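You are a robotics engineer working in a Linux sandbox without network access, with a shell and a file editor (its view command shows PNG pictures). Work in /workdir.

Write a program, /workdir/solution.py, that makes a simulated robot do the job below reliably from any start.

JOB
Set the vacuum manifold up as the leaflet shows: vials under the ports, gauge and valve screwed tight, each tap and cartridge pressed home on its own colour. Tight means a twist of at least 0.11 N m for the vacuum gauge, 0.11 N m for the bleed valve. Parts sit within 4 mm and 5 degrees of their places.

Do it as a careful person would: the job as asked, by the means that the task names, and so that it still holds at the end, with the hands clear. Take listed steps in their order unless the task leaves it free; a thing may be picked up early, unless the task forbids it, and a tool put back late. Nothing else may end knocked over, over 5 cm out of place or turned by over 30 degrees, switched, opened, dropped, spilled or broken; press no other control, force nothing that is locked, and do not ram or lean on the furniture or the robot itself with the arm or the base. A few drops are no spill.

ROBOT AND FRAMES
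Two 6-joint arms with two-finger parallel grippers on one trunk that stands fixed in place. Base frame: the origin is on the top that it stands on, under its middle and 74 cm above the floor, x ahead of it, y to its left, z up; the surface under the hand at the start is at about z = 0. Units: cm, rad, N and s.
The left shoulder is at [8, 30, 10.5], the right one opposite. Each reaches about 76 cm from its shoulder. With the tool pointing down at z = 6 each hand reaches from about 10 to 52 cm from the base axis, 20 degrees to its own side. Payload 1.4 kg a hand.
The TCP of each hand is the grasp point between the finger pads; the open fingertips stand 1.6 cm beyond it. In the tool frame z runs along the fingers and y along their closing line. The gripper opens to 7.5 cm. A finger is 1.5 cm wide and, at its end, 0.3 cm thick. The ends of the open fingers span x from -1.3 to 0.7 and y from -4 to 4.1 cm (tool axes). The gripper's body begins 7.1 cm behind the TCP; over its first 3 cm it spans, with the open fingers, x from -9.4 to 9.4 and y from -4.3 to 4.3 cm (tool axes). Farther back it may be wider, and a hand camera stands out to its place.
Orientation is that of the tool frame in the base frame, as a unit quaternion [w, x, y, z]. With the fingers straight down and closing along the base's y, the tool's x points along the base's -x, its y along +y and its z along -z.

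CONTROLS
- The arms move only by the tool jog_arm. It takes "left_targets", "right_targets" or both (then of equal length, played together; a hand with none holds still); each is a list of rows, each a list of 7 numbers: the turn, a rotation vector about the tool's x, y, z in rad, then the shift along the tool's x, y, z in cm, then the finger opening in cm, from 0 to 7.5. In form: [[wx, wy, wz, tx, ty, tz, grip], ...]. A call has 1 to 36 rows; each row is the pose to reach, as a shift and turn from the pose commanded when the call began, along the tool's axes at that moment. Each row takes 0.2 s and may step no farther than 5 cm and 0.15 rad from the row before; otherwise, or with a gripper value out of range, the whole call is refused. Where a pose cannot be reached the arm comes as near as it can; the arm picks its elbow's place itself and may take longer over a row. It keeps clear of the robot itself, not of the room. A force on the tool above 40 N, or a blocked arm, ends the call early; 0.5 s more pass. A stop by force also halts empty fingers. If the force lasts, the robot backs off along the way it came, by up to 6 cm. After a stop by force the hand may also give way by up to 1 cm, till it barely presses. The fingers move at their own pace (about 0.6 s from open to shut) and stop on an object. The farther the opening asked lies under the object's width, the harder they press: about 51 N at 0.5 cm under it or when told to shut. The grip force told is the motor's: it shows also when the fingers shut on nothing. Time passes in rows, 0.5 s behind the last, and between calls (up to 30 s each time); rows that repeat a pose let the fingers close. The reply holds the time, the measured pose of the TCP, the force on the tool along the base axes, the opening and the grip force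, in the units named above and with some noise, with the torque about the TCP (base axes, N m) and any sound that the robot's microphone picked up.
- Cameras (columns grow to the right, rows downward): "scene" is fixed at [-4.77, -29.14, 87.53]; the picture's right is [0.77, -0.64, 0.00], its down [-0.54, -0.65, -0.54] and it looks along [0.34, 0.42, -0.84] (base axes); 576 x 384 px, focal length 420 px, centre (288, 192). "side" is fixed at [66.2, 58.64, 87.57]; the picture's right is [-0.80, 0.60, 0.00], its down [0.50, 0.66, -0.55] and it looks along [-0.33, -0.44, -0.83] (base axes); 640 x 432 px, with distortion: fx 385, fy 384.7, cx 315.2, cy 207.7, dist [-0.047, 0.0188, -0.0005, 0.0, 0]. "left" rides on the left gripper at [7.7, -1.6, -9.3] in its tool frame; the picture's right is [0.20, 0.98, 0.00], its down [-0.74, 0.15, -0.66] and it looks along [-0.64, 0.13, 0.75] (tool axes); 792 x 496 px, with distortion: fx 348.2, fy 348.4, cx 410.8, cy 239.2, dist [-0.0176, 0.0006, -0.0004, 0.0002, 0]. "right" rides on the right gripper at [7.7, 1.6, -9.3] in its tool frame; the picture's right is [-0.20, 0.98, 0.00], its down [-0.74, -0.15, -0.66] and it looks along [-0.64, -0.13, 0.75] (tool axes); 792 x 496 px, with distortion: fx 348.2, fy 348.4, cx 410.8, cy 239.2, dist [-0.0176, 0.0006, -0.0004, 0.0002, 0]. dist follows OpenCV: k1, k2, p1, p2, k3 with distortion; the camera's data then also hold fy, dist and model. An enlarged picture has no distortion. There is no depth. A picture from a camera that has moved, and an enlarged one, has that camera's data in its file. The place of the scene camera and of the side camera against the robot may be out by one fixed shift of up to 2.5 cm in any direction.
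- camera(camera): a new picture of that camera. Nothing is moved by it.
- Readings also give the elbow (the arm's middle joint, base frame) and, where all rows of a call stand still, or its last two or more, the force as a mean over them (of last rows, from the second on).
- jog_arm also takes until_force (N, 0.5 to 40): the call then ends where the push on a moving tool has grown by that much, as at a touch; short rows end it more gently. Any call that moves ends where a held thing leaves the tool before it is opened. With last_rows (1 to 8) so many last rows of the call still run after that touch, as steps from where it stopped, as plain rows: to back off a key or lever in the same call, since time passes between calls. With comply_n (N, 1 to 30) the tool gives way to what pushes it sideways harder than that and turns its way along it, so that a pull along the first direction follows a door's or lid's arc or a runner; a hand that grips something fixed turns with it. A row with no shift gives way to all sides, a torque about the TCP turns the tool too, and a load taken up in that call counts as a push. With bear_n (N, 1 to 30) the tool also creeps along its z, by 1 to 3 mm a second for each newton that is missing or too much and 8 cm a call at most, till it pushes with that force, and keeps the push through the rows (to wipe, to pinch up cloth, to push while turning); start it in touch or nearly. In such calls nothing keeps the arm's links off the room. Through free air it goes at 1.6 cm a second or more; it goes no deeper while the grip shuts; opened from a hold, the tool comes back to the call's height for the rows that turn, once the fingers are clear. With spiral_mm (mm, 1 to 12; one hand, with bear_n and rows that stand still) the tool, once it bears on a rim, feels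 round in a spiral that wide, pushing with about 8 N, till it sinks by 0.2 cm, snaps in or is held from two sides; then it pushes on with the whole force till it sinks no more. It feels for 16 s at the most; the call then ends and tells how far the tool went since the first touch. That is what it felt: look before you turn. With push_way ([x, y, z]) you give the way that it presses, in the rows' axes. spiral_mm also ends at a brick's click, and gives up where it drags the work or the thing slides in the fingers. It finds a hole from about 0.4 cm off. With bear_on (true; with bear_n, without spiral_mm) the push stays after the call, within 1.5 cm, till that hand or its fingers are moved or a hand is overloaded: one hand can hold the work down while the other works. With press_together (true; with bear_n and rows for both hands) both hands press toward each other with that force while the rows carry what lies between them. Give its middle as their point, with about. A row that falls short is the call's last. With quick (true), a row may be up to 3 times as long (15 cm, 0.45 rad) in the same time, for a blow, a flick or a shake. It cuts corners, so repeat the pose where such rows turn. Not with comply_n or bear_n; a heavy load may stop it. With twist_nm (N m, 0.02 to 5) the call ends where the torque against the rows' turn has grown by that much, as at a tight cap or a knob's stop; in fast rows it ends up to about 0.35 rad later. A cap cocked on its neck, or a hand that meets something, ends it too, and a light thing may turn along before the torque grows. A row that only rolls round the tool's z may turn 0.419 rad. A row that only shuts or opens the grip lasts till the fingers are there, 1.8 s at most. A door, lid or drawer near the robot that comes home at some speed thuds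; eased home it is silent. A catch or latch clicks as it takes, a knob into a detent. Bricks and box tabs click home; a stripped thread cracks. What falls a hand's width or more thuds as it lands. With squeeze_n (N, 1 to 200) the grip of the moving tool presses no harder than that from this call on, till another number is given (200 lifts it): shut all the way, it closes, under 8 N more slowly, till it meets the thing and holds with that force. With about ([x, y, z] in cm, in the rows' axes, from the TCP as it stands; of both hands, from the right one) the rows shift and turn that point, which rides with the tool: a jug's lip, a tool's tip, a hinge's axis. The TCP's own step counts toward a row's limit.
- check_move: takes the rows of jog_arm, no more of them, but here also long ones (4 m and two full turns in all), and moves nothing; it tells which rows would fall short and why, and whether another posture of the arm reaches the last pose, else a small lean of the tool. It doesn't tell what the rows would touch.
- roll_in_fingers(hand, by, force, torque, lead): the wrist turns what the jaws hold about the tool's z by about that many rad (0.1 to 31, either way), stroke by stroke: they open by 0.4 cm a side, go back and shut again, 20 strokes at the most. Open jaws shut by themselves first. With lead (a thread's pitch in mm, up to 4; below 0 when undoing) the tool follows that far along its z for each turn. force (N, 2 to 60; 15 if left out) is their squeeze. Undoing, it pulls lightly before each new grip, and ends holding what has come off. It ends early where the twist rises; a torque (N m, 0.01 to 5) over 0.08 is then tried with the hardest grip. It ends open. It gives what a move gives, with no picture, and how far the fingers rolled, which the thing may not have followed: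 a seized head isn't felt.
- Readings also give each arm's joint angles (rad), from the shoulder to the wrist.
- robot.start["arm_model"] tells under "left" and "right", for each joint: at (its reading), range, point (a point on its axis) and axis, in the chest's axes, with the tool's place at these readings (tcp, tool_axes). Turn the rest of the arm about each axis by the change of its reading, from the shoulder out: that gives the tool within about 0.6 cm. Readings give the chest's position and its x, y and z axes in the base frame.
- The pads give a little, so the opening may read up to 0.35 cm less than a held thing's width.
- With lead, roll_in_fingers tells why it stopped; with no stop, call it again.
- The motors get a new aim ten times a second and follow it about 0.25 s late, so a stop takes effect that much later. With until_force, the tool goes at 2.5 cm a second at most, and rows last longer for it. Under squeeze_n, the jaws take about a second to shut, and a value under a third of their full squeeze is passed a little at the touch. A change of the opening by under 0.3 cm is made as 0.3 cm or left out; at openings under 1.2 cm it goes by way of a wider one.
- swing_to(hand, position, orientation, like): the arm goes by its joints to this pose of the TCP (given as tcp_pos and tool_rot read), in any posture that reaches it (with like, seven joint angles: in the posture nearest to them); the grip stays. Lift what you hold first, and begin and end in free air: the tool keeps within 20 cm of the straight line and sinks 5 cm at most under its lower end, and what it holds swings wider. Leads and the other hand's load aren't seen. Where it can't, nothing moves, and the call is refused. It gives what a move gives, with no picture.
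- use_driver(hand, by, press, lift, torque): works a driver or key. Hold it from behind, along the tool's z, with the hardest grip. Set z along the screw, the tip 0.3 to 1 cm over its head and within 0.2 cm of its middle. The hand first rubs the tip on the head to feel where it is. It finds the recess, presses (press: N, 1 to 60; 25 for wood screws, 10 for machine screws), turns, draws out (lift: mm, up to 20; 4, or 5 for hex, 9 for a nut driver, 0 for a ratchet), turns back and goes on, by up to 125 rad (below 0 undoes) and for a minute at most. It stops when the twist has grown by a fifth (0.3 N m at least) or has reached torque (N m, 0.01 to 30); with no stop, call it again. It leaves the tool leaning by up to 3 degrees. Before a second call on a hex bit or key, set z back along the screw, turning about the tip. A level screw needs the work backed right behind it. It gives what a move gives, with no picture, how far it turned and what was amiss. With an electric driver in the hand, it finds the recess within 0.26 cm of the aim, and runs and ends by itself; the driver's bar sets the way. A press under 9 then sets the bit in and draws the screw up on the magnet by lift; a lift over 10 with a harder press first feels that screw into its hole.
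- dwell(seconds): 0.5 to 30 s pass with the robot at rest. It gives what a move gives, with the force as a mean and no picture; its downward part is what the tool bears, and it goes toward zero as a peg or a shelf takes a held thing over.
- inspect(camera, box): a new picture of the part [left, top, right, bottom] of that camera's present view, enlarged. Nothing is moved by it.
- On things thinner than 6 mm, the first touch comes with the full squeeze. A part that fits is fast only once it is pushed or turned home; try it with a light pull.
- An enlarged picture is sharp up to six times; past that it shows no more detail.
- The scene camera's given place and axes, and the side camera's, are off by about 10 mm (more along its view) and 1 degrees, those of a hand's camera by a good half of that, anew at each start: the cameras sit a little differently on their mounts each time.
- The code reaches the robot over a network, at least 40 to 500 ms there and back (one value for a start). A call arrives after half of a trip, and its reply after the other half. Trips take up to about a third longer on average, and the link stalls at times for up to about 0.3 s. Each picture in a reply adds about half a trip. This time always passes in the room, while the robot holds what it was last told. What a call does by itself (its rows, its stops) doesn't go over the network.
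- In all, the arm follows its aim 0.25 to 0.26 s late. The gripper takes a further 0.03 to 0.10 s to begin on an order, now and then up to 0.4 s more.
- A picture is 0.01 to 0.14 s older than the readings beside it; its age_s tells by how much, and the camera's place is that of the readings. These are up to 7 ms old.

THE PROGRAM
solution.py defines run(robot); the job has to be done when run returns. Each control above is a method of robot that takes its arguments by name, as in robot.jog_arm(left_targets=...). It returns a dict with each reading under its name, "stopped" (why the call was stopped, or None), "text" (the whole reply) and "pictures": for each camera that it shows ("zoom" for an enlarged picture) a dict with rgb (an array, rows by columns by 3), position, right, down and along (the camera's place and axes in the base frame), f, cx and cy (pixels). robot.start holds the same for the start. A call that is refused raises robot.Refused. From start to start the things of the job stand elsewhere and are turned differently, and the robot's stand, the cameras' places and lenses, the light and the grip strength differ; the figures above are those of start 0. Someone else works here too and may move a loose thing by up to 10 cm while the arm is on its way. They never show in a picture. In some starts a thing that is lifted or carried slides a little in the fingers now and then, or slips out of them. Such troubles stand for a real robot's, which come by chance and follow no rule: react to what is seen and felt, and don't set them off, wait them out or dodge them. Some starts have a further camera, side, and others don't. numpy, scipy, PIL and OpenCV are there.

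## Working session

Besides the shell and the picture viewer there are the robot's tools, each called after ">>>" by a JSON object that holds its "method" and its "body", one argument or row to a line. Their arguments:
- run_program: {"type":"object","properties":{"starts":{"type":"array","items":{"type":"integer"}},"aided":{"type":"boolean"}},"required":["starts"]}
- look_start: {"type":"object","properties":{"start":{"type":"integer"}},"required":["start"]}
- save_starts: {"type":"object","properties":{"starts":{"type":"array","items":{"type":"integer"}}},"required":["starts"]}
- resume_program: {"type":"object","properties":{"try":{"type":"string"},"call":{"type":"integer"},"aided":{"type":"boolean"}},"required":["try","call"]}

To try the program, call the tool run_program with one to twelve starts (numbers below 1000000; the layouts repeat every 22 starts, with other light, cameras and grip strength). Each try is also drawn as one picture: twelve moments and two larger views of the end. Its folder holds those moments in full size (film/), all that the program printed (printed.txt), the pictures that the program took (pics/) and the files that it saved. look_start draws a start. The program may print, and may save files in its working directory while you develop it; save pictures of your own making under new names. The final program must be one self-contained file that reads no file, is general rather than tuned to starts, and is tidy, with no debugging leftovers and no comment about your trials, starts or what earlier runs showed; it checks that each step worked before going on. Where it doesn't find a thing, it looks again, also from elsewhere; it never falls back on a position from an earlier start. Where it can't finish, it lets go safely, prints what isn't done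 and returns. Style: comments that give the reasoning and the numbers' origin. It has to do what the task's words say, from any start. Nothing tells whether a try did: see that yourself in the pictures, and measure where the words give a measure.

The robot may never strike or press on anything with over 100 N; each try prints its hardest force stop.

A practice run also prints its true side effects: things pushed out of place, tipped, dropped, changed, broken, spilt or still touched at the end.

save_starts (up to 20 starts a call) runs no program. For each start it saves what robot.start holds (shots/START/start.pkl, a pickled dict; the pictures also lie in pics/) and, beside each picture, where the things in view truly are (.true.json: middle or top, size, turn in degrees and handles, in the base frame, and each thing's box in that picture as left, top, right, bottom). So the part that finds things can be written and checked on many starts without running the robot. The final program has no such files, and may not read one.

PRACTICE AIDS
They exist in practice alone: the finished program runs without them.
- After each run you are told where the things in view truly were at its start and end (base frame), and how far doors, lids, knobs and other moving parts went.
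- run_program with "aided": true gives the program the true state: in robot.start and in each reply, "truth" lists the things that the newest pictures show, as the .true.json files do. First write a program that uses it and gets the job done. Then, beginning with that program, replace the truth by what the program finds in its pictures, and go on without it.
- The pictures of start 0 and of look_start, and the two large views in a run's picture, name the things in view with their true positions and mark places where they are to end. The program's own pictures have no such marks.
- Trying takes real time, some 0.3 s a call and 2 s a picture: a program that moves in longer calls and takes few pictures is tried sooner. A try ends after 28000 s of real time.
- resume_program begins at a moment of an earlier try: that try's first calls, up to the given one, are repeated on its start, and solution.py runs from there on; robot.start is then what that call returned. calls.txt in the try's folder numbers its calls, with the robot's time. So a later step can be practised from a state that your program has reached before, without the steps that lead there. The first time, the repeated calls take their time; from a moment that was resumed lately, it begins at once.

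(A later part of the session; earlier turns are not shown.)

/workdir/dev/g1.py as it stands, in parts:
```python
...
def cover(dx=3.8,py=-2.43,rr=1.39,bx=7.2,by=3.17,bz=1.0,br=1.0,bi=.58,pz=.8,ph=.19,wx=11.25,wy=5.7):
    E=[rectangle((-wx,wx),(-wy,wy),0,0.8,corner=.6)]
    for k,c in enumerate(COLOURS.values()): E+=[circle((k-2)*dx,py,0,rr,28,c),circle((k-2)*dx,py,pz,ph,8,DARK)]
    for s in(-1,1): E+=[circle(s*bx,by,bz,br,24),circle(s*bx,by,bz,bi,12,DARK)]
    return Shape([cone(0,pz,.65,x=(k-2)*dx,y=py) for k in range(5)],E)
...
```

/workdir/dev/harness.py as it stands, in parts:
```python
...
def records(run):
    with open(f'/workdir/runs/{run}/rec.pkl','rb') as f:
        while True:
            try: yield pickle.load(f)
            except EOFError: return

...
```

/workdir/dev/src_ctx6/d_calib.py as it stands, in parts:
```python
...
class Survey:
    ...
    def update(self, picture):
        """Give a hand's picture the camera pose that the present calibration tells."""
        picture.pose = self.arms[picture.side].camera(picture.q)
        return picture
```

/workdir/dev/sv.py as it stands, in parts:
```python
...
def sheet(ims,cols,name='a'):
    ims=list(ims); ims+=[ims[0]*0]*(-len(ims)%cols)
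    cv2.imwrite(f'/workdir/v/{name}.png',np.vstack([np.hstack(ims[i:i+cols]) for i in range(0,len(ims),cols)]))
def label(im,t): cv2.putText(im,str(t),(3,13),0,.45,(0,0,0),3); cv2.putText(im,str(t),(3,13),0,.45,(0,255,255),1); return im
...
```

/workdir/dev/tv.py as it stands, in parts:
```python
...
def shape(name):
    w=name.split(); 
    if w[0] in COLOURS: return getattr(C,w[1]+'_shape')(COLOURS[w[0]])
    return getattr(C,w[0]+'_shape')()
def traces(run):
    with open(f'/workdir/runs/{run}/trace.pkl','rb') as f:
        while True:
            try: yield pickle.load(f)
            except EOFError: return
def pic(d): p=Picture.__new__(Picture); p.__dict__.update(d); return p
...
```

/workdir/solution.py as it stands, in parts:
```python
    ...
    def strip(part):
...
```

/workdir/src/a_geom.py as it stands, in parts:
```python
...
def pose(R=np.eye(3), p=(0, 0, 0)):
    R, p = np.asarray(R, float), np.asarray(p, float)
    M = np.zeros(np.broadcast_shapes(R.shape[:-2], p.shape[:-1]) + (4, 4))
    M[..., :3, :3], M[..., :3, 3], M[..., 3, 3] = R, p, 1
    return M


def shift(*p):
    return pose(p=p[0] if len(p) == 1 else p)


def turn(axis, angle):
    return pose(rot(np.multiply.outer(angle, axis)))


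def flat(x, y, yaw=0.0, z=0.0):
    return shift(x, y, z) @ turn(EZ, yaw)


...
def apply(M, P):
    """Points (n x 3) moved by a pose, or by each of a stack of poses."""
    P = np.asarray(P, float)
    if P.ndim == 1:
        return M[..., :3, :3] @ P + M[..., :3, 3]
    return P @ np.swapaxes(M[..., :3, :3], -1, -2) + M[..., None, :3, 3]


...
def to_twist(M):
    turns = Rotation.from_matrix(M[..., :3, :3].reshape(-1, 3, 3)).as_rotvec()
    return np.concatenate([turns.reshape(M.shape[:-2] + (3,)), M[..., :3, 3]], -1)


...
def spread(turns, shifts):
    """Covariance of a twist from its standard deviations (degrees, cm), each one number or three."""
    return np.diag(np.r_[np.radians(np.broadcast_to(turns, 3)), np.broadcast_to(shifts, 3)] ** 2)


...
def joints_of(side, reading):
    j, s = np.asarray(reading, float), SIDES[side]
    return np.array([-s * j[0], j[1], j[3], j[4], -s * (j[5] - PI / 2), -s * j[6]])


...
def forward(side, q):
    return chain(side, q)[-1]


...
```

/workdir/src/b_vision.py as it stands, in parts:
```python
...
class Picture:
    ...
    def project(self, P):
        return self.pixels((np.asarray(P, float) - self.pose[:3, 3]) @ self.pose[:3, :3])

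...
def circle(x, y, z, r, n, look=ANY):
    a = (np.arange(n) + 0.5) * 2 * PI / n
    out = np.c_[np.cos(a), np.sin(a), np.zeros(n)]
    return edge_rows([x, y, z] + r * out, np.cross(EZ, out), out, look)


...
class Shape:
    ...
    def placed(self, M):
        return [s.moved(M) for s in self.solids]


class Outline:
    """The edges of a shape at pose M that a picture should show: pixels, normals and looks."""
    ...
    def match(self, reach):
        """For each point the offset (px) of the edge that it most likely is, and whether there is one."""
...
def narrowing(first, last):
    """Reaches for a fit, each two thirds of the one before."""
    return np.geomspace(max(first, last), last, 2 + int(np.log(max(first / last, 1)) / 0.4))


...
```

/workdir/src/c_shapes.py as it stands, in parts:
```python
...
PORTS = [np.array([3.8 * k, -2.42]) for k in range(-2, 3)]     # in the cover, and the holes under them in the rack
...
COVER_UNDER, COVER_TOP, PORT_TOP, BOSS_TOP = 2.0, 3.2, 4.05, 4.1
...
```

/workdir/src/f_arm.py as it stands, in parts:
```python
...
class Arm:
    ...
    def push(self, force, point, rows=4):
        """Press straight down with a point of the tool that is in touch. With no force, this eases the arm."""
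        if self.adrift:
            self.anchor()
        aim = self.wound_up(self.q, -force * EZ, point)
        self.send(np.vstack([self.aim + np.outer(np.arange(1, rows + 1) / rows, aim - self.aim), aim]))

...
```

View /workdir/v/a.png

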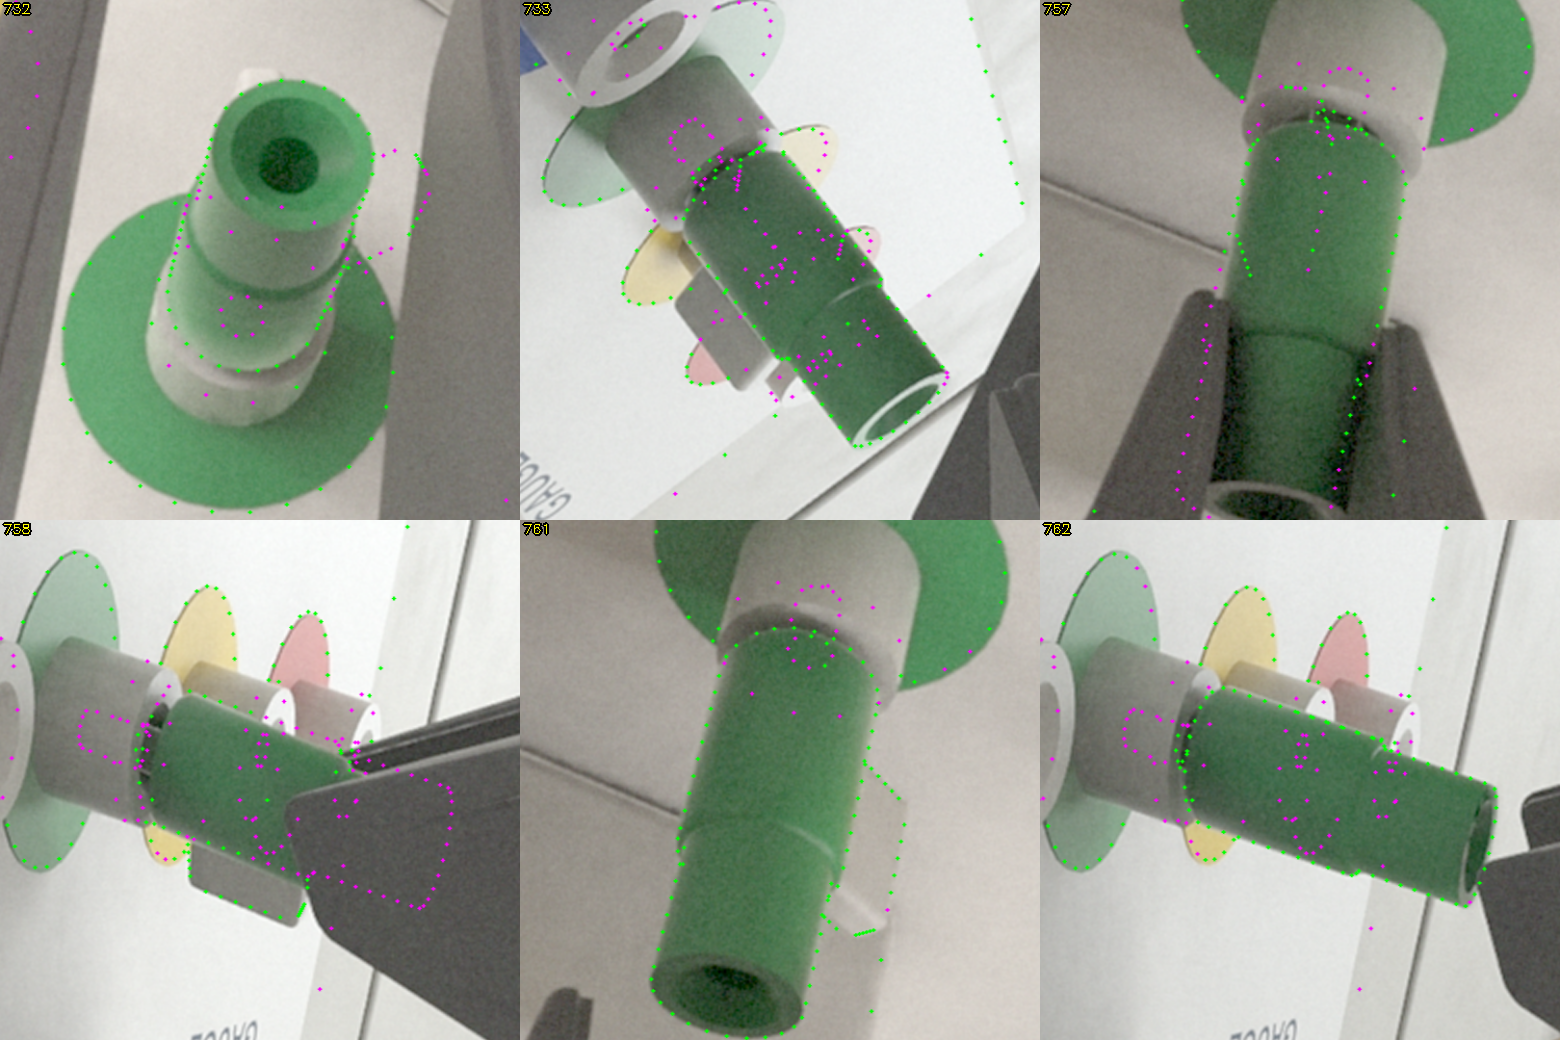

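```bash
cd /workdir/dev; rm -f ../v/*.png; cat > u2.py <<'EOF'
from tv import *
from m_job import *
G={}
for call,tag,d,items in traces('010_start4'):
    if 625<=call<=700: G.setdefault(call,[pic(d),{}])[1].update(dict(items))
ims=[]
for c,(p,it) in G.items():
    if p.side!='right': continue
    im=(255*(p.rgb[...,::-1]/255.)**.5).astype(np.uint8); ims.append(label(im,str(c)))
print(len(ims),list(G))
sheet([ims[k] for k in (1,2,3,4,5,7)],2)
EOF
python u2.py
```

```text
10 [627, 628, 633, 634, 640, 641, 651, 652, 658, 659, 665, 666, 672, 673, 679, 680, 689, 690, 696, 697]
```

View /workdir/v/a.png

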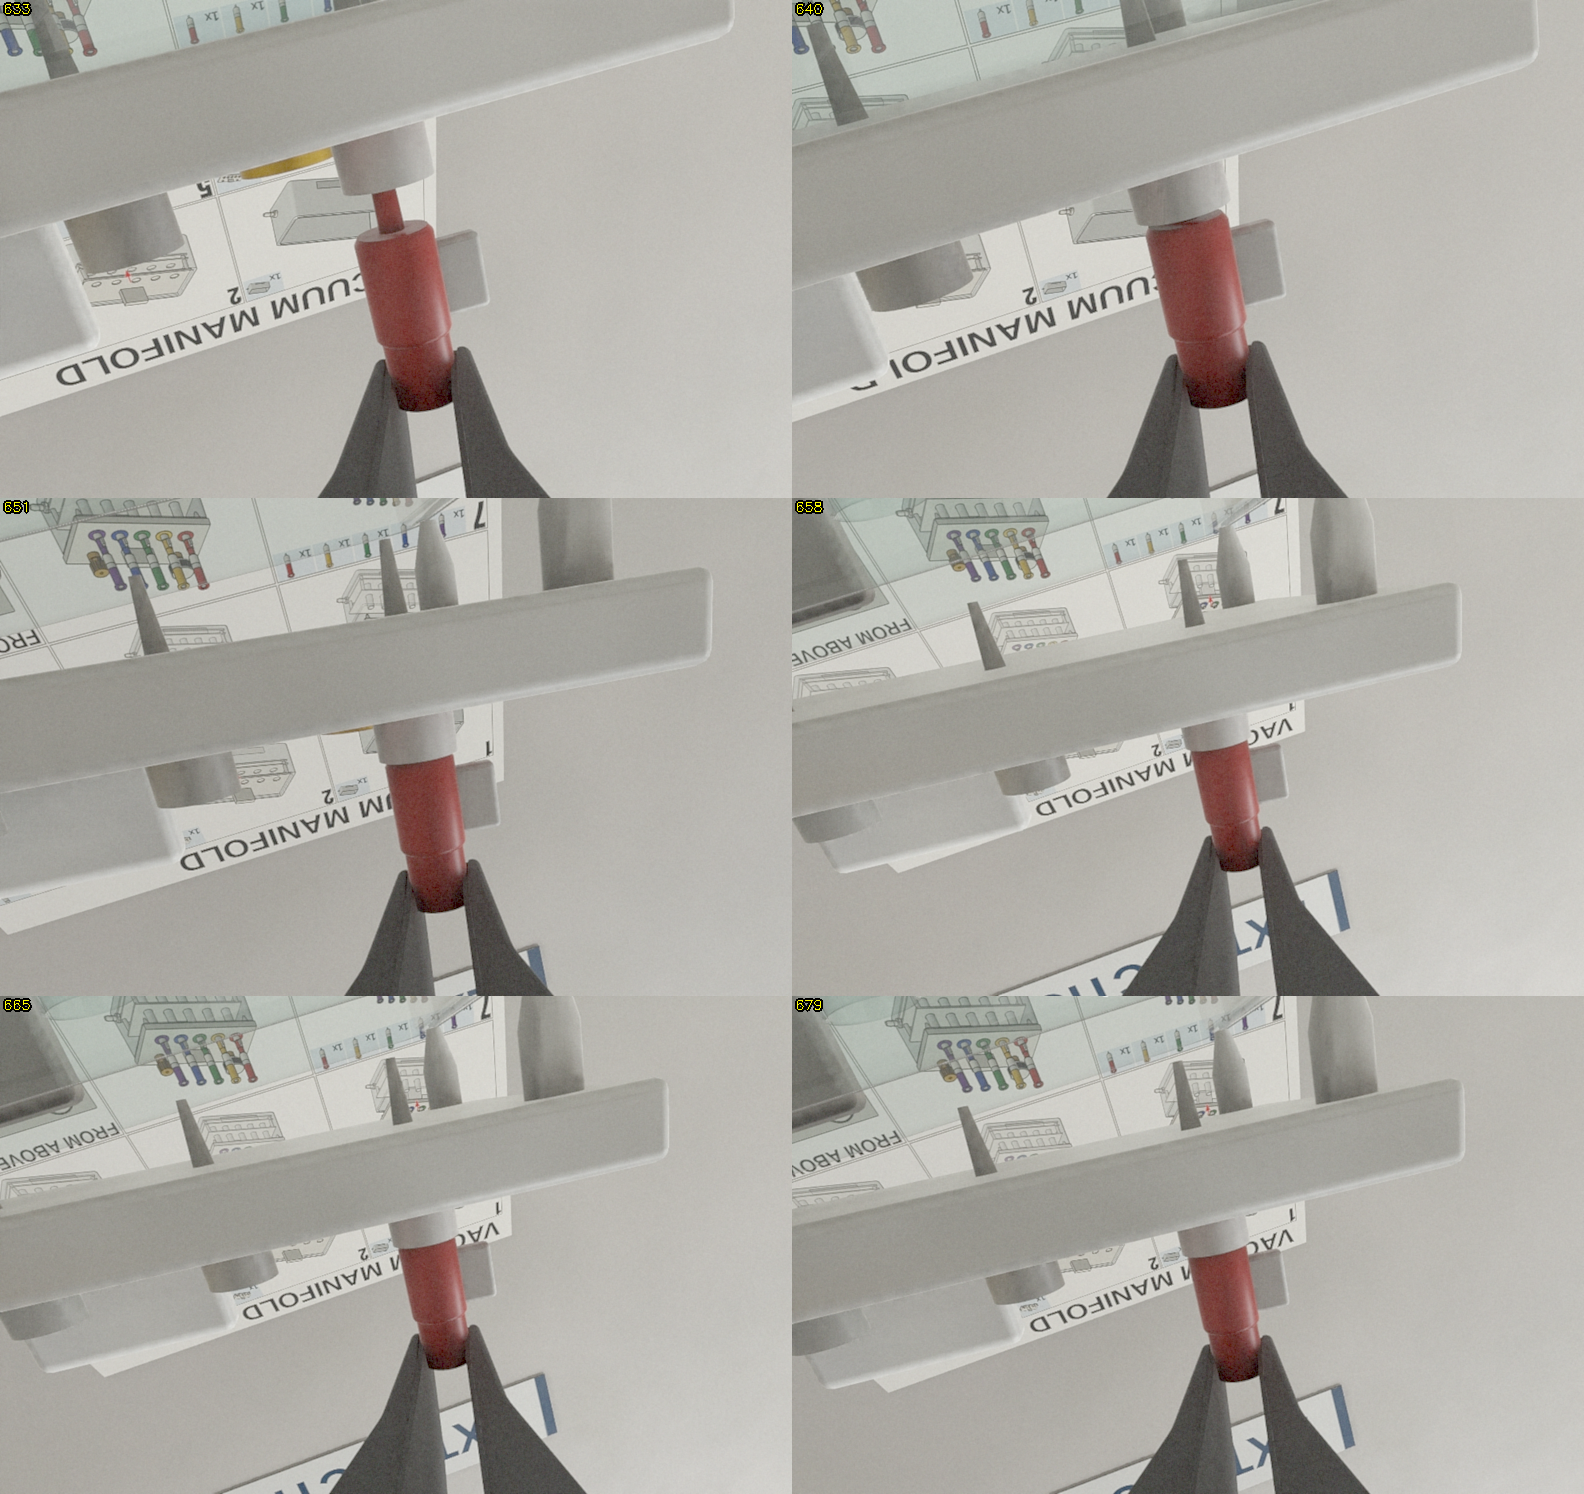

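```bash
cd /workdir/dev
rm -f ../v/*.png; cat > u3.py <<'EOF'
from tv import *
from m_job import *
G={}
for call,tag,d,items in traces('013_start4'):
    if 779<=call<=830: G.setdefault(call,[pic(d),{}])[1].update(dict(items))
tap=shape('green tap'); cover=shape('cover'); cart=shape('green cartridge'); ims=[]
for c in (780,787,791,795,799,803,810):
    p,it=G[c]; C=it['cover']
    seat=C@flat(*PORTS[2],-PI/2,PORT_TOP-.78)
    r=fit(tap,seat@shift(0,0,.25)@turn(EZ,-2.5),[p],spread([2,2,8],[.1,.1,.1]),narrowing(.3,.05),lambda p:cover.placed(C))
    k=fit(cart,it['green cartridge'],[p],spread(1,.1),narrowing(.1,.05),lambda p:p.robot or [])
    o=inv(seat)@r.pose; o2=inv(r.pose@shift(0,0,2.83))@k.pose
    print(c,round(r.score,2),o[:3,3],np.degrees(o[:2,2]).round(1),'cart',round(k.score,2),o2[:3,3],np.degrees(o2[:2,2]).round(1))
    if c>780:
        im=cv2.resize((255*(p.rgb[...,::-1]/255.)**.5).astype(np.uint8),None,fx=4,fy=4,interpolation=cv2.INTER_CUBIC)
        for sh,M in ((tap,r.pose),(cart,k.pose)):
            o=Outline(p,sh,M); off,ok=o.match(max(2,.05*o.scale))
            for u,g in zip(o.uv,ok): cv2.circle(im,tuple(((u*4+1.5)*16).round().astype(int).tolist()),24,(0,255,0) if g else (255,0,255),-1,cv2.LINE_AA,4)
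        u=(p.project(apply(seat,[0,0,3.6]))*4).astype(int); ims.append(label(cv2.resize(im[max(u[1]-270,0):u[1]+270,max(u[0]-270,0):u[0]+270],(500,500)),str(c)))
sheet(ims,3)
EOF
python u3.py
```

```text
780 0.6 [ 0.04 -0.01  0.26] [-0.5 -0.5] cart 0.58 [ 0.01 -0.    2.27] [-2.4  5. ]
787 0.26 [-0.06 -0.01  0.26] [-0.7 -0.1] cart 0.68 [ 0.14 -0.29  0.83] [-6.1  6.2]
791 0.25 [-0.06 -0.02  0.28] [-0.6 -0.2] cart 0.6 [ 0.09 -0.35  0.83] [-6.8  5.1]
795 0.34 [-0.07 -0.03  0.31] [-1.  -0.4] cart 0.64 [-0.03 -0.34  0.78] [-6.6  5.5]
799 0.4 [-0.03 -0.03  0.31] [-1.2 -0.5] cart 0.71 [ 0.33 -0.34  0.91] [-7.6  4.7]
803 0.67 [ 0.05 -0.02  0.31] [-1.9 -0.4] cart 0.65 [-0.31 -0.39  0.79] [-7.1  6.6]
810 0.26 [-0.03 -0.03  0.31] [-0.4 -0.4] cart 0.58 [ 0.06 -0.45  0.81] [-6.2  5.7]
```

View /workdir/v/a.png

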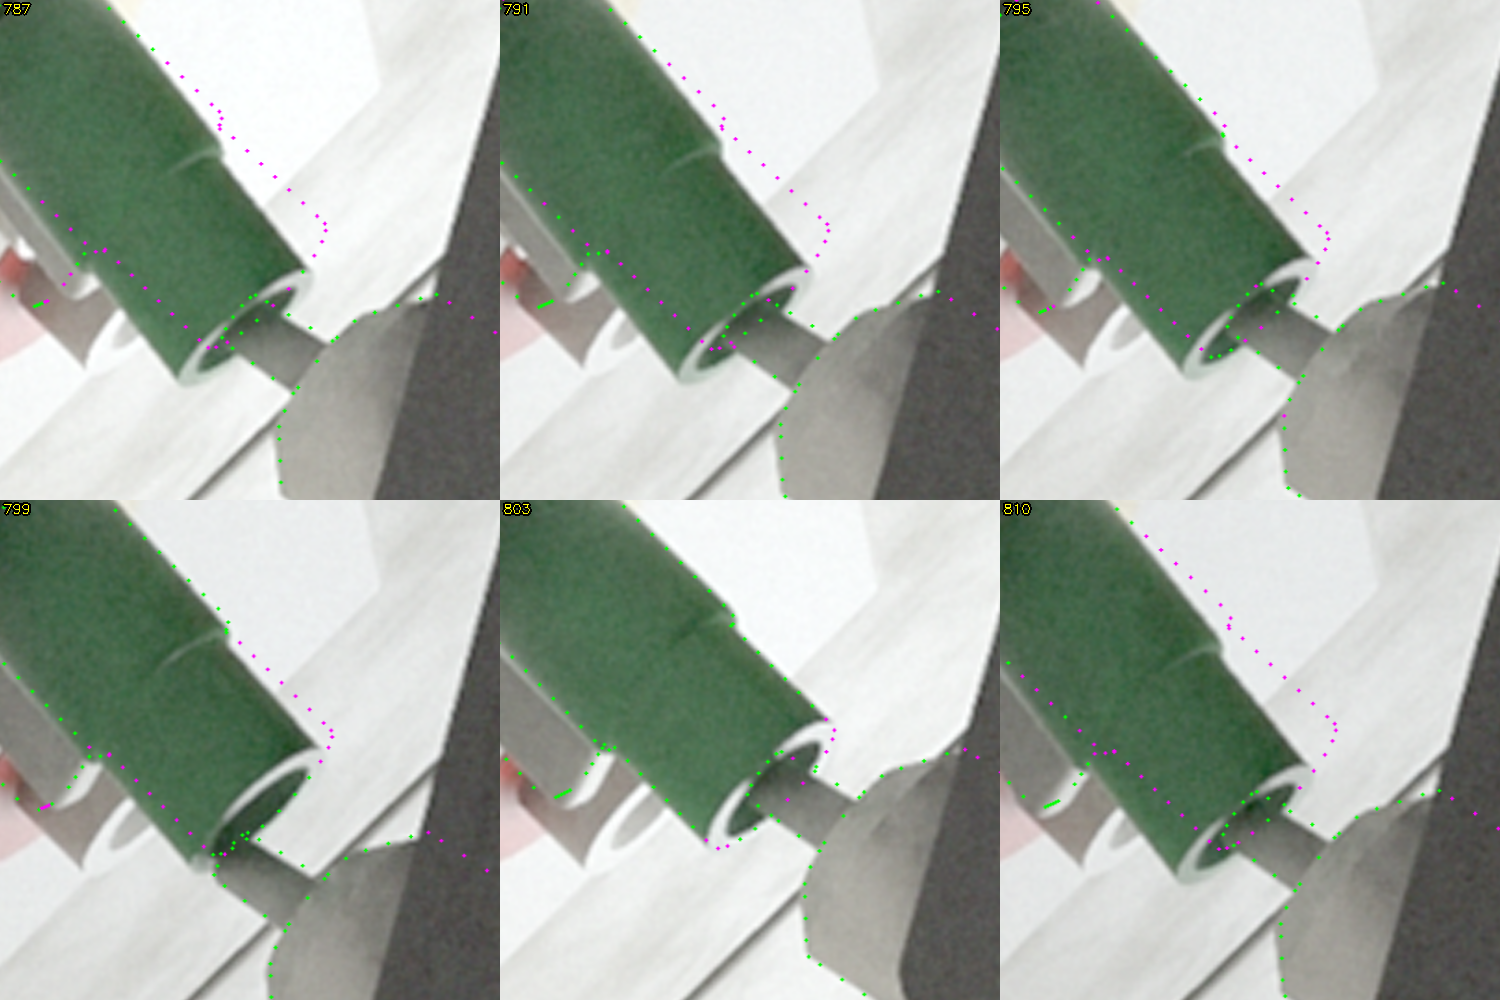

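```bash
cd /workdir/dev; python - <<'EOF'
from harness import *
from m_job import *
def show(run,side,calls):
    prev=None
    for c,n,k,o,tag,aims in records(run):
        if c in calls and side+'_joint angles' in o:
            q=joints_of(side,o[side+'_joint angles']); M=forward(side,q)
            if prev is None: prev=M; q0=q
            print(run,c,n,'turn',np.degrees(to_twist(M@inv(prev))[:3]).round(1),'tcp',M[:3,3]-prev[:3,3],'dq',(q-q0).round(3).tolist(),'F',o[side+'_wrist_force'],'T',o[side+'_torque'],o.get('stopped') or '', 'z',M[:3,2])
show('010_start4','right',(638,639,642,643,644))
show('013_start4','left',(722,723,726,727))
show('013_start4','left',(749,751,752,755,756))
for c,n,k,o,tag,aims in records('010_start4'):
    if c in(642,643): print(np.array(k['right_targets']).round(2))
EOF
cat ../src/h_eyes.py | sed -n 1,157p
```

```text
from g_plan import *  #dev


# ======================================================================================
# Taking pictures
# ======================================================================================

class Eyes:
    def __init__(self, robot, world, survey):
        self.robot, self.world, self.survey = robot, world, survey
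        self.lenses = {side: Picture(robot.start["pictures"][side]) for side in SIDES}
        self.balance = {}

    def shown(self, side, cameras, P, opening, solids=()):
        """For each pose of a hand's camera, which of the points it would show past the fingers and the solids."""
        lens, local = self.lenses[side], apply(inv(cameras), P)
        uv = lens.pixels(local)
        seen = (local[..., 2] > 4) & lens.inside(uv, 12)
        cell = (np.where(seen[..., None], uv, 0) / 8).astype(int)
        seen &= ~self.blind(side, round(opening, 1))[cell[..., 1], cell[..., 0]]
        for row, M in zip(seen, cameras if len(solids) else ()):
            row[row] = ~hidden(solids, P[row], M[:3, 3])
        return seen

    @functools.cache
    def blind(self, side, opening):
        """Cells of 8 x 8 px that the hand itself covers in its camera's picture."""
        lens = self.lenses[side]
        u, v = np.meshgrid(np.arange(4, lens.size[0] + 4, 8), np.arange(4, lens.size[1] + 4, 8))
        rays = np.stack([(u - lens.centre[0]) / lens.f, (v - lens.centre[1]) / lens.f, np.ones(u.shape)], -1)
        mount = self.survey.arms[side].mount
        covered = hidden(hand_solids(opening), apply(mount, 40 * rays.reshape(-1, 3)), mount[:3, 3])
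        return cv2.dilate(covered.reshape(u.shape).astype(np.uint8), np.ones((3, 3), np.uint8)) > 0

    def viewpoints(self, arm, targets, distance, elevation=(35, 90), count=150):
        """Postures, clear of everything, in which the hand's camera faces one of the targets."""
        n = 20 * count
        around, up = RANDOM.uniform(-PI, PI, n), np.arcsin(RANDOM.uniform(*np.sin(np.radians(elevation)), n))
        back = np.c_[np.cos(around) * np.cos(up), np.sin(around) * np.cos(up), np.sin(up)]
        eyes = RANDOM.choice(np.reshape(targets, (-1, 3)), n) + back * RANDOM.uniform(*distance, (n, 1))
        # The fingers fill the picture's lower part, so the camera aims a little under the target.
        tools = frame(-back, RANDOM.normal(size=(n, 3)), eyes) @ turn(EX, -0.27) @ inv(arm.model.mount)
        Q, reach = inverse(arm.side, tools)
        Q = Q[(reach > 0.1) & (np.abs(Q[:, 4]) < 1.2) & (tools[:, 2, 2] < 0.2)][:2 * count]
        gap, low = self.world.room(arm, Q, arm.grip, 3, load=carried(arm))
        return Q[(gap >= 3) & (low > HEADROOM + 1)][:count]

    def lookouts(self, arm, target):
        """Postures in which the hand's camera has the target anywhere in its view, with the camera's poses.
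        An arm can face only what lies outward of it, but the camera's view is wide."""
        heading = np.arctan2(target[1] - 30 * SIDES[arm.side], target[0] - 6)
        low, high = [heading - 1.4, -1.1, 0.6, -1.3, -1.25, -1.9], [heading + 1.4, 0.9, 2.7, 1.4, 1.25, 1.9]
        Q = np.clip(RANDOM.uniform(low, high, (12000, 6)), Q_LOW + 0.1, Q_HIGH - 0.1)
        tools = forward(arm.side, Q)
        local = apply(inv(tools @ arm.model.mount), target)
        again, reach = inverse(arm.side, tools)
        Q = Q[(np.abs(local[:, :2]) < [0.85, 0.5] * local[:, 2:]).all(1) & (local[:, 2] > 11) & (tools[:, 2, 3] > HEADROOM + 2)
              & (reach > 0.08) & (np.abs(again - Q).max(1) < 0.01)]
        return Q, arm.model.camera(Q)

    def take(self, arm, centre=None, radius=None):
        """A picture from a hand, enlarged round a ball if one is given."""
        lens, eye = self.lenses[arm.side], arm.model.camera(arm.q)
        if centre is None:
            picture = Picture(self.robot.camera(camera=arm.side)["pictures"][arm.side])
        else:
            local = apply(inv(eye), centre)
            half = lens.size / 2 * np.clip(radius * lens.f / max(local[2], 1) / (lens.size[1] / 2), 1 / 6, 1)
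            middle = np.clip(lens.pixels(local), half, lens.size - half)
            reply = self.robot.inspect(camera=arm.side, box=np.r_[middle - half, middle + half].round().tolist())
            picture = Picture(reply["pictures"]["zoom"], self.balance.get(arm.side))
        self.balance[arm.side] = picture.balance        # an enlarged picture may show too little bench to tell
        picture.side, picture.opening = arm.side, arm.opening
        picture.q = inverse(arm.side, picture.given @ inv(MOUNTS[arm.side]))[0] - PLAY * arm.way
        picture.robot = [s for each in self.world.arms.values() for s in each.solids() if s.gap(eye[:3, 3]) > 0.5]
        return self.survey.update(picture)


# ======================================================================================
# Finding the big things with no first guess: by their pattern of holes or coloured rings
# ======================================================================================

def round_spots(mask):
    """Middle and longest diameter (px) of each elliptic blob."""
    out = []
    for contour in cv2.findContours(mask.astype(np.uint8), cv2.RETR_LIST, cv2.CHAIN_APPROX_NONE)[0]:
        if 14 < len(contour) < 260:
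            (u, v), (a, b), _ = cv2.fitEllipse(contour)
            if a > 0.3 * b and abs(cv2.contourArea(contour) / (PI / 4 * a * b) - 1) < 0.12:
                out.append((u, v, b))
    return out


def dark_spots(picture):
    grey = picture.image[..., 0]
    ground, dark = (cv2.morphologyEx(grey, cv2.MORPH_CLOSE, np.ones((k, k), np.uint8)) for k in (41, 3))
    out = []
    for level in (0.3, 0.45, 0.6):
        out += [(*s, 0) for s in round_spots(dark < level * ground) if all(norm(np.subtract(s, o[:3])[:2]) > 4 for o in out)]
    return np.reshape(out, (-1, 4))


def colour_share(image, colour):
    """From 0 to 1: how surely each pixel is of this colour, by its hue and its saturation."""
    along = image[..., 1] * colour[1] + image[..., 2] * colour[2]
    across = np.abs(image[..., 1] * colour[2] - image[..., 2] * colour[1])
    return np.clip((along - 2 * across) / (image[..., 0] + 12) / 0.3 - 0.5, 0, 1)


def ring_spots(picture):
    out = []
    for k, colour in enumerate(COLOURS.values()):
        mask = (colour_share(picture.image, colour) > 0.3).astype(np.uint8)
        for contour in cv2.findContours(mask, cv2.RETR_EXTERNAL, cv2.CHAIN_APPROX_NONE)[0]:
            if 20 < len(contour) < 500:
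                middle, size, _ = cv2.minAreaRect(contour)
                out.append((*middle, max(size), k))
    return np.reshape(out, (-1, 4))


# For each thing: how its spots are found, their places (x, y, z, label), their diameter, and how many must show.
PATTERNS = {"holders": (dark_spots, np.c_[HOLDER_HOLES[:10, :3], np.zeros(10)], 1.57, 5),
            "cover": (ring_spots, np.array([[*port, COVER_TOP, k] for k, port in enumerate(PORTS)]), 2.7, 3)}


def find_pattern(thing, picture, screens):
    """The best fit of a thing that stands on the bench to one picture, or None."""
    finder, model, diameter, needed = PATTERNS[thing.kind]
    spots = finder(picture)
    if len(spots) < needed:
        return None
    P = picture.on_level(spots[:, :2], model[0, 2])
    size = spots[:, 2] / picture.f * ((P - picture.pose[:3, 3]) @ picture.pose[:3, 2]) / diameter
    spots, P = (v[(size > 0.6) & (size < 1.5)] for v in (spots, P))
    places, wanted = P[:, 0] + 1j * P[:, 1], model[:, 0] + 1j * model[:, 1]
    guesses = {}
    for i, j in itertools.permutations(range(len(spots)), 2):
        for a in np.flatnonzero((model[:-1, 3] == spots[i, 3]) & (model[1:, 3] == spots[j, 3])):
            scale = (places[j] - places[i]) / (wanted[a + 1] - wanted[a])
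            # The holders lie across the bench; a half turn would fit most of their holes too.
            if 0.75 < abs(scale) < 1.3 and (thing.kind != "holders" or abs(np.angle(scale)) < 0.5):
                off = np.abs((places[i] + (wanted - wanted[a]) * scale)[:, None] - places) + 9 * (model[:, 3:] != spots[:, 3])
                match = tuple(np.where(off.min(1) < 1.0, off.argmin(1), -1))
                guesses[match] = shift(P[i]) @ turn(EZ, np.angle(scale)) @ shift(-model[a, :3])
    ranked = sorted(guesses, key=lambda match: match.count(-1))
    best = None
    for match in ranked[:6]:
        used, M = np.array(match) >= 0, guesses[match]
        if used.sum() < needed or match.count(-1) > ranked[0].count(-1) + 1:
            break
        x = least_squares(lambda x: np.r_[(picture.project(apply(M @ from_twist(x), model[used, :3]))
                                           - spots[np.array(match)[used], :2]).ravel(), x / [0.03, 0.03, 0.1, 1, 1, 1]],
                          np.zeros(6)).x
        result = fit(thing.shape, M @ from_twist(x), [picture], spread(3, 1), narrowing(0.8, 0.1), lambda p: screens)
        if best is None or result.score * result.seen ** 0.3 > best.score * best.seen ** 0.3:
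            best = result
    return best if best is not None and best.score > 0.5 and best.seen > 60 else NoneTraceback (most recent call last):
  File "<stdin>", line 10, in <module>
  File "<stdin>", line 5, in show
  File "/workdir/dev/harness.py", line 64, in records
    with open(f'/workdir/runs/{run}/rec.pkl','rb') as f:
         ~~~~^^^^^^^^^^^^^^^^^^^^^^^^^^^^^^^^^^^^^
FileNotFoundError: [Errno 2] No such file or directory: '/workdir/runs/010_start4/rec.pkl'
```

```bash
cd /workdir/dev; python - <<'EOF'
from harness import *
from m_job import *
def show(run,side,calls):
    prev=None
    for c,n,k,o,tag,aims in records(run):
        if c in calls and side+'_joint angles' in o:
            q=joints_of(side,o[side+'_joint angles']); M=forward(side,q)
            if prev is None: prev=M; q0=q
            print(run,c,n,'turn',np.degrees(to_twist(M@inv(prev))[:3]).round(1),'tcp',M[:3,3]-prev[:3,3],'dq',(q-q0).round(3).tolist(),'F',o[side+'_wrist_force'],'T',o[side+'_torque'],o.get('stopped') or '', 'z',M[:3,2])
show('013_start4','left',(722,723,726,727))
show('013_start4','left',(749,751,752,755,756))
EOF
sed -n 1,280p ../src/j_survey.py
```

```text
013_start4 722 jog_arm turn [0. 0. 0.] tcp [0. 0. 0.] dq [0.0, 0.0, 0.0, 0.0, 0.0, 0.0] F [-1.3, -2.7, -1.2] T [0.07, -0.06, 0.05]  z [ 0.65  0.47 -0.6 ]
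013_start4 723 jog_arm turn [ 0.7 -1.4  0. ] tcp [ 0.01 -0.01 -2.01] dq [-0.008, 0.036, 0.072, -0.089, -0.025, -0.023] F [-1.8, -0.6, 7.4] T [0.1, 0.16, -0.02]  z [ 0.66  0.48 -0.58]
013_start4 726 jog_arm turn [ 5.6 -6.3 -2. ] tcp [ 0.23  0.06 -2.42] dq [-0.028, 0.082, 0.138, -0.141, -0.14, -0.049] F [-8.3, -1.1, 16.1] T [0.23, 0.2, 0.03]  z [ 0.73  0.5  -0.47]
013_start4 727 swing_to turn [ 5.8 -7.5 -2.8] tcp [ 0.32 -0.12 -2.11] dq [-0.033, 0.075, 0.143, -0.152, -0.161, -0.04] F [1.2, 3.0, 1.0] T [-0.03, 0.04, 0.0]  z [ 0.74  0.49 -0.46]
013_start4 749 jog_arm turn [0. 0. 0.] tcp [0. 0. 0.] dq [0.0, 0.0, 0.0, 0.0, 0.0, 0.0] F [4.1, -1.9, 2.7] T [0.1, 0.03, -0.01]  z [ 0.29  0.08 -0.95]
013_start4 751 jog_arm turn [-1.4 -3.8  0.2] tcp [ 0.01  0.08 -0.19] dq [0.0, -0.067, 0.068, -0.071, -0.005, -0.002] F [-3.3, 0.9, 18.7] T [-0.02, 0.02, 0.03]  z [ 0.36  0.05 -0.93]
013_start4 752 swing_to turn [-1.5 -4.  -0.1] tcp [-0.07  0.09 -0.09] dq [0.0, -0.074, 0.07, -0.071, -0.003, 0.002] F [-1.5, 1.8, 0.4] T [0.02, -0.14, 0.0]  z [ 0.36  0.05 -0.93]
013_start4 755 jog_arm turn [-2.8 -7.9 -0. ] tcp [ 0.12  0.15 -0.64] dq [0.0, -0.137, 0.15, -0.159, -0.01, 0.004] F [-5.3, 2.3, 22.5] T [0.01, -0.06, 0.05]  z [ 0.42  0.03 -0.91]
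013_start4 756 swing_to turn [-3.2 -8.6 -0. ] tcp [ 0.02  0.21 -0.32] dq [0.002, -0.154, 0.152, -0.159, -0.008, 0.005] F [-4.3, 2.5, 0.3] T [-0.01, -0.16, -0.02]  z [ 0.43  0.02 -0.9 ]
from i_find import *  #dev
from harness import log  #dev


# ======================================================================================
# The first look round: calibrate both arms and picture the whole bench
# ======================================================================================

def point_doubt(points, covariance):
    """The largest standard deviation (cm) of points of a thing whose pose has this covariance."""
    J = np.concatenate([-skew(points), np.broadcast_to(np.eye(3), (len(points), 3, 3))], 2)
    return np.sqrt(np.einsum("nij,jk,nik->n", J, covariance, J).max() / 3)


class Scout:
    def __init__(self, robot):
        self.world, self.survey = World(), Survey()
        self.world.arms = self.arms = {side: Arm(robot, model) for side, model in self.survey.arms.items()}
        self.eyes = Eyes(robot, self.world, self.survey)
        self.pictures, self.sighted, self.calibrating = [], set(), True
        add = self.world.add
        self.holders, self.leaflet = add(Thing("holders", holders_shape())), add(Thing("leaflet", leaflet_shape()))
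        self.rack, self.cover = add(Thing("rack", rack_shape())), add(Thing("cover", cover_shape()))
        self.walls, self.unseen = add(Thing("walls", walls_shape())), add(Thing("unseen", unseen_shape()))
        self.unseen.pose, self.tank = np.eye(4), add(Thing("tank", tank_shape()))
        self.vials = [add(Thing(f"vial {k + 1}", vial_shape(), "vial")) for k in range(5)]
        self.fittings = [add(Thing("gauge", gauge_shape())), add(Thing("valve", valve_shape()))]
        self.taps, self.cartridges = ([add(Thing(f"{name} {kind}", shape(colour), kind, name)) for name, colour in COLOURS.items()]
                                      for kind, shape in (("tap", tap_shape), ("cartridge", cartridge_shape)))
        self.parts = self.vials + self.fittings + self.taps + self.cartridges

    def other(self, arm):
        return self.arms["left" if arm.side == "right" else "right"]

    def nearest(self, point):
        return self.arms["left" if point[1] > 0 else "right"]

    def park(self, arm):
        if np.abs(arm.q - arm.parked).max() > 0.1:
            travel(self.world, arm, arm.model.tool(arm.parked))

    def reach(self, arm, M, opening=None):
        """Travel to a tool pose. The other arm makes way if it has to."""
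        other, q = self.other(arm), arm.model.solve(M)[0]
        if other.load is None and self.world.room(arm, q[None], arm.grip, 2, self.world.things.values())[0] < 2:
            self.park(other)
        try:
            travel(self.world, arm, M, opening)
        except NoWay:
            if other.load is not None:
                raise
            self.park(other)
            travel(self.world, arm, M, opening)

    def go(self, arm, q, opening=7.5):
        """Take an arm to a posture for a picture. False if there is no way."""
        try:
            travel(self.world, arm, arm.model.tool(q), opening)
        except NoWay:
            return False
        return True

    def snap(self, arm):
        picture = self.eyes.take(arm)
        self.pictures.append(picture)
        if self.calibrating:
            if len(self.survey.finger_sightings[arm.side]) < 5:
                self.sight_fingers(picture)
            for thing in (self.holders, self.cover, self.rack):
                self.sight(thing, picture)
            self.solve()
        return picture

    def sight_fingers(self, picture):
        """The fingers in a picture tie the camera to the place where things are gripped."""
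        shape, tool = fingers_shape(picture.opening), self.survey.arms[picture.side].tool(picture.q)
        first = not self.survey.finger_sightings[picture.side]
        guesses = slide(shape, tool, picture, 1.5, keep=3) if first else [tool]
        result = max((fit(shape, M, [picture], spread(1, 0.7), narrowing(0.6 if first else 0.2, 0.06))
                      for M in guesses), key=lambda r: r.score)
        if result.score > 0.5:
            self.survey.add_fingers(picture, result)

    def sight(self, thing, picture):
        if (thing, picture) in self.sighted:
            return
        screens, result = self.world.screens(picture, [thing]), None
        if thing.mark is not None:
            outline = Outline(picture, thing.shape, thing.pose, screens)
            if len(outline.points) < 0.3 * outline.all or norm(thing.pose[:3, 3] - picture.pose[:3, 3]) > 55:
                return
            doubt = self.survey.doubt(picture.side, picture.q, thing.pose, thing.mark)
            reach = 0.25 + 2.5 * point_doubt(outline.points, doubt)
            if reach < 1.3:
                result = fit(thing.shape, thing.pose, [picture], 4 * doubt + spread(0.3, 0.1),
                             narrowing(reach, 0.12), lambda p: screens)
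                # Once it lies on the right edges, the picture alone is to speak.
                result = fit(thing.shape, result.pose, [picture], spread(3, 1), (0.15, 0.1), lambda p: screens)
        if result is None or result.score < 0.5:
            result = find_pattern(thing, picture, screens) if thing.kind in PATTERNS else None
        if result is None or (thing.mark is not None and norm(result.pose[:3, 3] - thing.pose[:3, 3]) > 9):
            return
        if thing.mark is None:
            if result.score < 0.6 or result.seen < 150:
                return
            thing.mark = Mark(result.pose)
        self.sighted.add((thing, picture))
        self.survey.add(picture, thing.mark, result)

    def solve(self):
        self.survey.solve(3)
        for thing in self.world.things.values():
            if thing.mark is not None:
                thing.pose = thing.mark.pose
        for picture in self.pictures:
            before = picture.pose
            self.survey.update(picture)
            picture.robot = [s.moved(picture.pose @ inv(before)) for s in picture.robot]
        if self.holders.pose is not None:
            self.walls.pose = self.holders.pose
            # An arm is parked folded and turned outward, the right one only as far as the wall lets it.
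            self.arms["right"].parked[0] = np.interp(self.walls.pose[1, 3], [-35, -27, -10], [-1, -0.6, 0])

    def find_holders(self):
        """The right hand starts beside them. Till they are found, it keeps to the room that it started in."""
        arm = self.arms["right"]
        beside = arm.tool[1, 3]
        self.walls.pose = flat(40, beside + 27)
        for each in self.arms.values():
            each.anchor(each.read - [0, 0.4, 0, 0.15, 0, 0])
        self.park(self.arms["left"])
        patch = np.array(list(itertools.product(np.linspace(-11, 11, 5), np.linspace(-13, 26, 7), [2])))
        for off in (24, 24, 10, 38, 24, 0):
            P = patch + [40, beside + off, 0]
            Q = self.eyes.viewpoints(arm, P.mean(0), (28, 40), (50, 90))
            worth = self.eyes.shown(arm.side, arm.model.camera(Q), P, arm.grip).mean(1) + RANDOM.uniform(0, 0.2, len(Q))
            if any(self.go(arm, q) for q in Q[np.argsort(-worth)[:4]]):
                self.snap(arm)
            if self.holders.mark is not None:
                return
        raise Trouble("the holder blocks were not found")

    def calibration_view(self, arm):
        """Go where a sighting of a known thing tells most about the arm's flaws."""
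        marked = [t for t in (self.holders, self.cover, self.rack) if t.mark is not None]
        Q = self.eyes.viewpoints(arm, [t.pose[:3, 3] + [0, 0, 3] for t in marked], (20, 42), (30, 90), 300)
        cameras, worth = arm.model.camera(Q), np.zeros(len(Q))
        for thing in marked:
            P = apply(thing.pose, thing.shape.edges[::12, :3])
            share = self.eyes.shown(arm.side, cameras, P, arm.grip).mean(1)
            far = norm(cameras[:, :3, 3] - thing.pose[:3, 3], axis=1)
            # A whole thing seen from 25 cm gives its pose to about 0.15 degrees and 0.04 cm.
            sharp = np.linalg.inv(spread(0.15, 0.04)) * (share ** 2 * (share > 0.55) * (25 / far) ** 3)[:, None, None]
            gain = np.linalg.slogdet(np.eye(6) + sharp @ self.survey.doubt(arm.side, Q, thing.pose, thing.mark))[1]
            worth = np.maximum(worth, gain) + 0.2 * np.minimum(worth, gain)
        for k in np.argsort(0.3 * np.abs(Q - arm.q).max(1) - worth)[:4]:
            if self.go(arm, Q[k]):
                return self.snap(arm)

    def bench_points(self):
        x, y = np.meshgrid(np.arange(9, 68, 2.5), np.arange(-34, 76, 2.5) + self.holders.pose[1, 3])
        P = np.c_[x.ravel(), y.ravel(), np.full(x.size, 0.8)]
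        local = apply(inv(self.holders.pose), P)
        solids = self.world.fixed + self.holders.solids
        return P[(np.min([s.gap(P) for s in solids], 0) > 0.5) & ~((local[:, 0] > 20) & (np.abs(local[:, 1] - 25) < 23))]

    def covering_view(self, arm, P, distance=(24, 45), elevation=(45, 90), but=()):
        """Take the picture that adds most to what the pictures so far show of the points P."""
        solids = [s for t in self.world.things.values() if t.kind not in ("unseen", "vial", "walls") and t not in but
                  for s in t.solids]

        def sights(side, cameras):
            rays = cameras[:, None, :3, 3] - P
            sharp = np.minimum(1.35 * distance[0] / norm(rays, axis=2), 1) ** 2 * np.minimum(unit(rays)[..., 2] / 0.6, 1)
            return self.eyes.shown(side, cameras, P, 7.5, solids) * sharp, unit(rays)

        had = [sights(p.side, p.pose[None]) for p in self.pictures]
        lack = np.exp(-1.2 * sum((w[0] for w, _ in had), np.zeros(len(P))))
        Q = self.eyes.viewpoints(arm, RANDOM.choice(P, 60, p=lack / lack.sum()), distance, elevation, 70)
        if not len(Q):
            return
        worth, rays = sights(arm.side, arm.model.camera(Q))
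        for w, known in had:        # a second look from the same side tells little
            worth = worth * (1 - 0.7 * w * ((rays * known).sum(2) > 0.93))
        worth = worth @ lack
        for k in np.argsort(-worth / (1 + 0.05 * np.abs(Q - arm.q).max(1)))[:4]:
            if self.go(arm, Q[k]):
                self.snap(arm)
                return

    def look_at(self, P, count, **options):
        arm = self.nearest(P.mean(0))
        if norm(self.other(arm).tool[:2, 3] - P.mean(0)[:2]) < 35:
            self.park(self.other(arm))
        for _ in range(count):
            self.covering_view(arm, P, **options)

    def views(self, but=()):
        return [View(p, self.world.screens(p, but)) for p in self.pictures]

    def find_big(self, thing, low, high, foot):
        thing.pose = None
        views = self.views()
        if thing is self.leaflet:       # it stands behind the holders
            guesses = [self.holders.pose @ flat(x, y, yaw) for x in (15.5, 19) for y in (22, 25, 28) for yaw in (-0.05, 0.05)]
        else:
            guesses = tank_guesses(views, low, high) if thing is self.tank else plate_guesses(thing, views, low, high, foot)
        result = fit_big(thing, guesses, views, self.world)
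        log("big", thing.name, round(result.score, 2), result.seen, result.pose is not None and (result.pose[:2, 3], round(np.degrees(yaw_of(result.pose)))))  #dev
        if result.score > 0.3:
            thing.pose, thing.score = result.pose, result.score

    def search(self, things, P, rounds=6, foot=0.0):
        """Find these things near the points P in the pictures so far, and take more pictures till they are sure."""
        low, high = np.r_[P.min(0)[:2] - 5, 0.6], np.r_[P.max(0)[:2] + 5, P[:, 2].max() + 6.3]
        big, parts = ([t for t in things if (t.kind in KINDS) == small] for small in (False, True))
        for thing in things:
            thing.pose = None
        for thing in big:
            for k in range(rounds):
                self.find_big(thing, low - 8, high + 8, foot)
                if thing.pose is not None and (k or thing.score > 0.6):
                    break
                if thing.pose is None:
                    for side in SIDES:
                        self.look_over(P, side, 2)
                else:       # once it is roughly known, picture all its corners at once
                    corners = apply(thing.pose, np.vstack([apply(s.M, lattice(-s.half, s.half, 2 * s.half.min()).reshape(-1, 3))
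                                                           for s in thing.shape.solids[:4 - 3 * (thing is self.leaflet)]]))
                    self.look_at(corners[::len(corners) // 60 + 1], 2, distance=(30, 45), elevation=(30, 70), but=[thing])
            if self.calibrating and thing in (self.rack, self.cover) and thing.pose is not None:
                thing.mark = Mark(thing.pose)
                for picture in self.pictures:
                    self.sight(thing, picture)
                self.solve()
        if self.tank.pose is not None and self.leaflet.pose is not None:
            self.unseen.pose = None
        for k in range(rounds):
            unsure = [t for t in parts if t.pose is None or (t.score < SURE and k < 2)]
            if not unsure:
                break
            for thing in unsure:
                thing.pose = None
            hints = find_parts(self.world, self.views(), unsure, low, high)
            log("parts", [(t.name, None if t.pose is None else round(float(t.score), 2)) for t in unsure if t.score < SURE or t.pose is None], len(hints))  #dev
            missing = any(t.pose is None for t in parts)
            if k == rounds - 1 or (k and not missing):
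                break
            hints.sort(key=lambda point: point[1])
            while hints:        # one picture serves all places near each other
                near = [point for point in hints if norm(point - hints[0]) < 16]
                hints = [point for point in hints if norm(point - hints[0]) >= 16]
                self.look_at(np.vstack([point + [[0, 0, 0.8], [0.7, 0, 0.3], [-0.7, 0, 0.3]] for point in near]), 2,
                             distance=(19, 28), but=[t for t in parts if t.score < SURE])
            for side in SIDES if missing and k else ():
                self.look_over(P, side, 2)

    def look_over(self, P, side, count):
        own = P[P[:, 1] * SIDES[side] > -3]
        if len(own):
            self.look_at(own, count)

    def look_round(self):
        self.find_holders()
        P = self.bench_points()
        for side in ("right", "left"):
            arm = self.arms[side]
            for _ in range(4):
                self.calibration_view(arm)
            self.look_over(P, side, 2 + (P[:, 1] * SIDES[side] > -3).sum() // 150)
            for _ in range(5):
                self.calibration_view(arm)
            if side == "right":
                self.park(arm)
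        for picture in self.pictures:
            for thing in (self.holders, self.cover):
                self.sight(thing, picture)
        self.solve()
        self.search([self.leaflet, self.tank, self.rack] + [self.cover] * (self.cover.pose is None) + self.parts, P)
        self.calibrating = False
```

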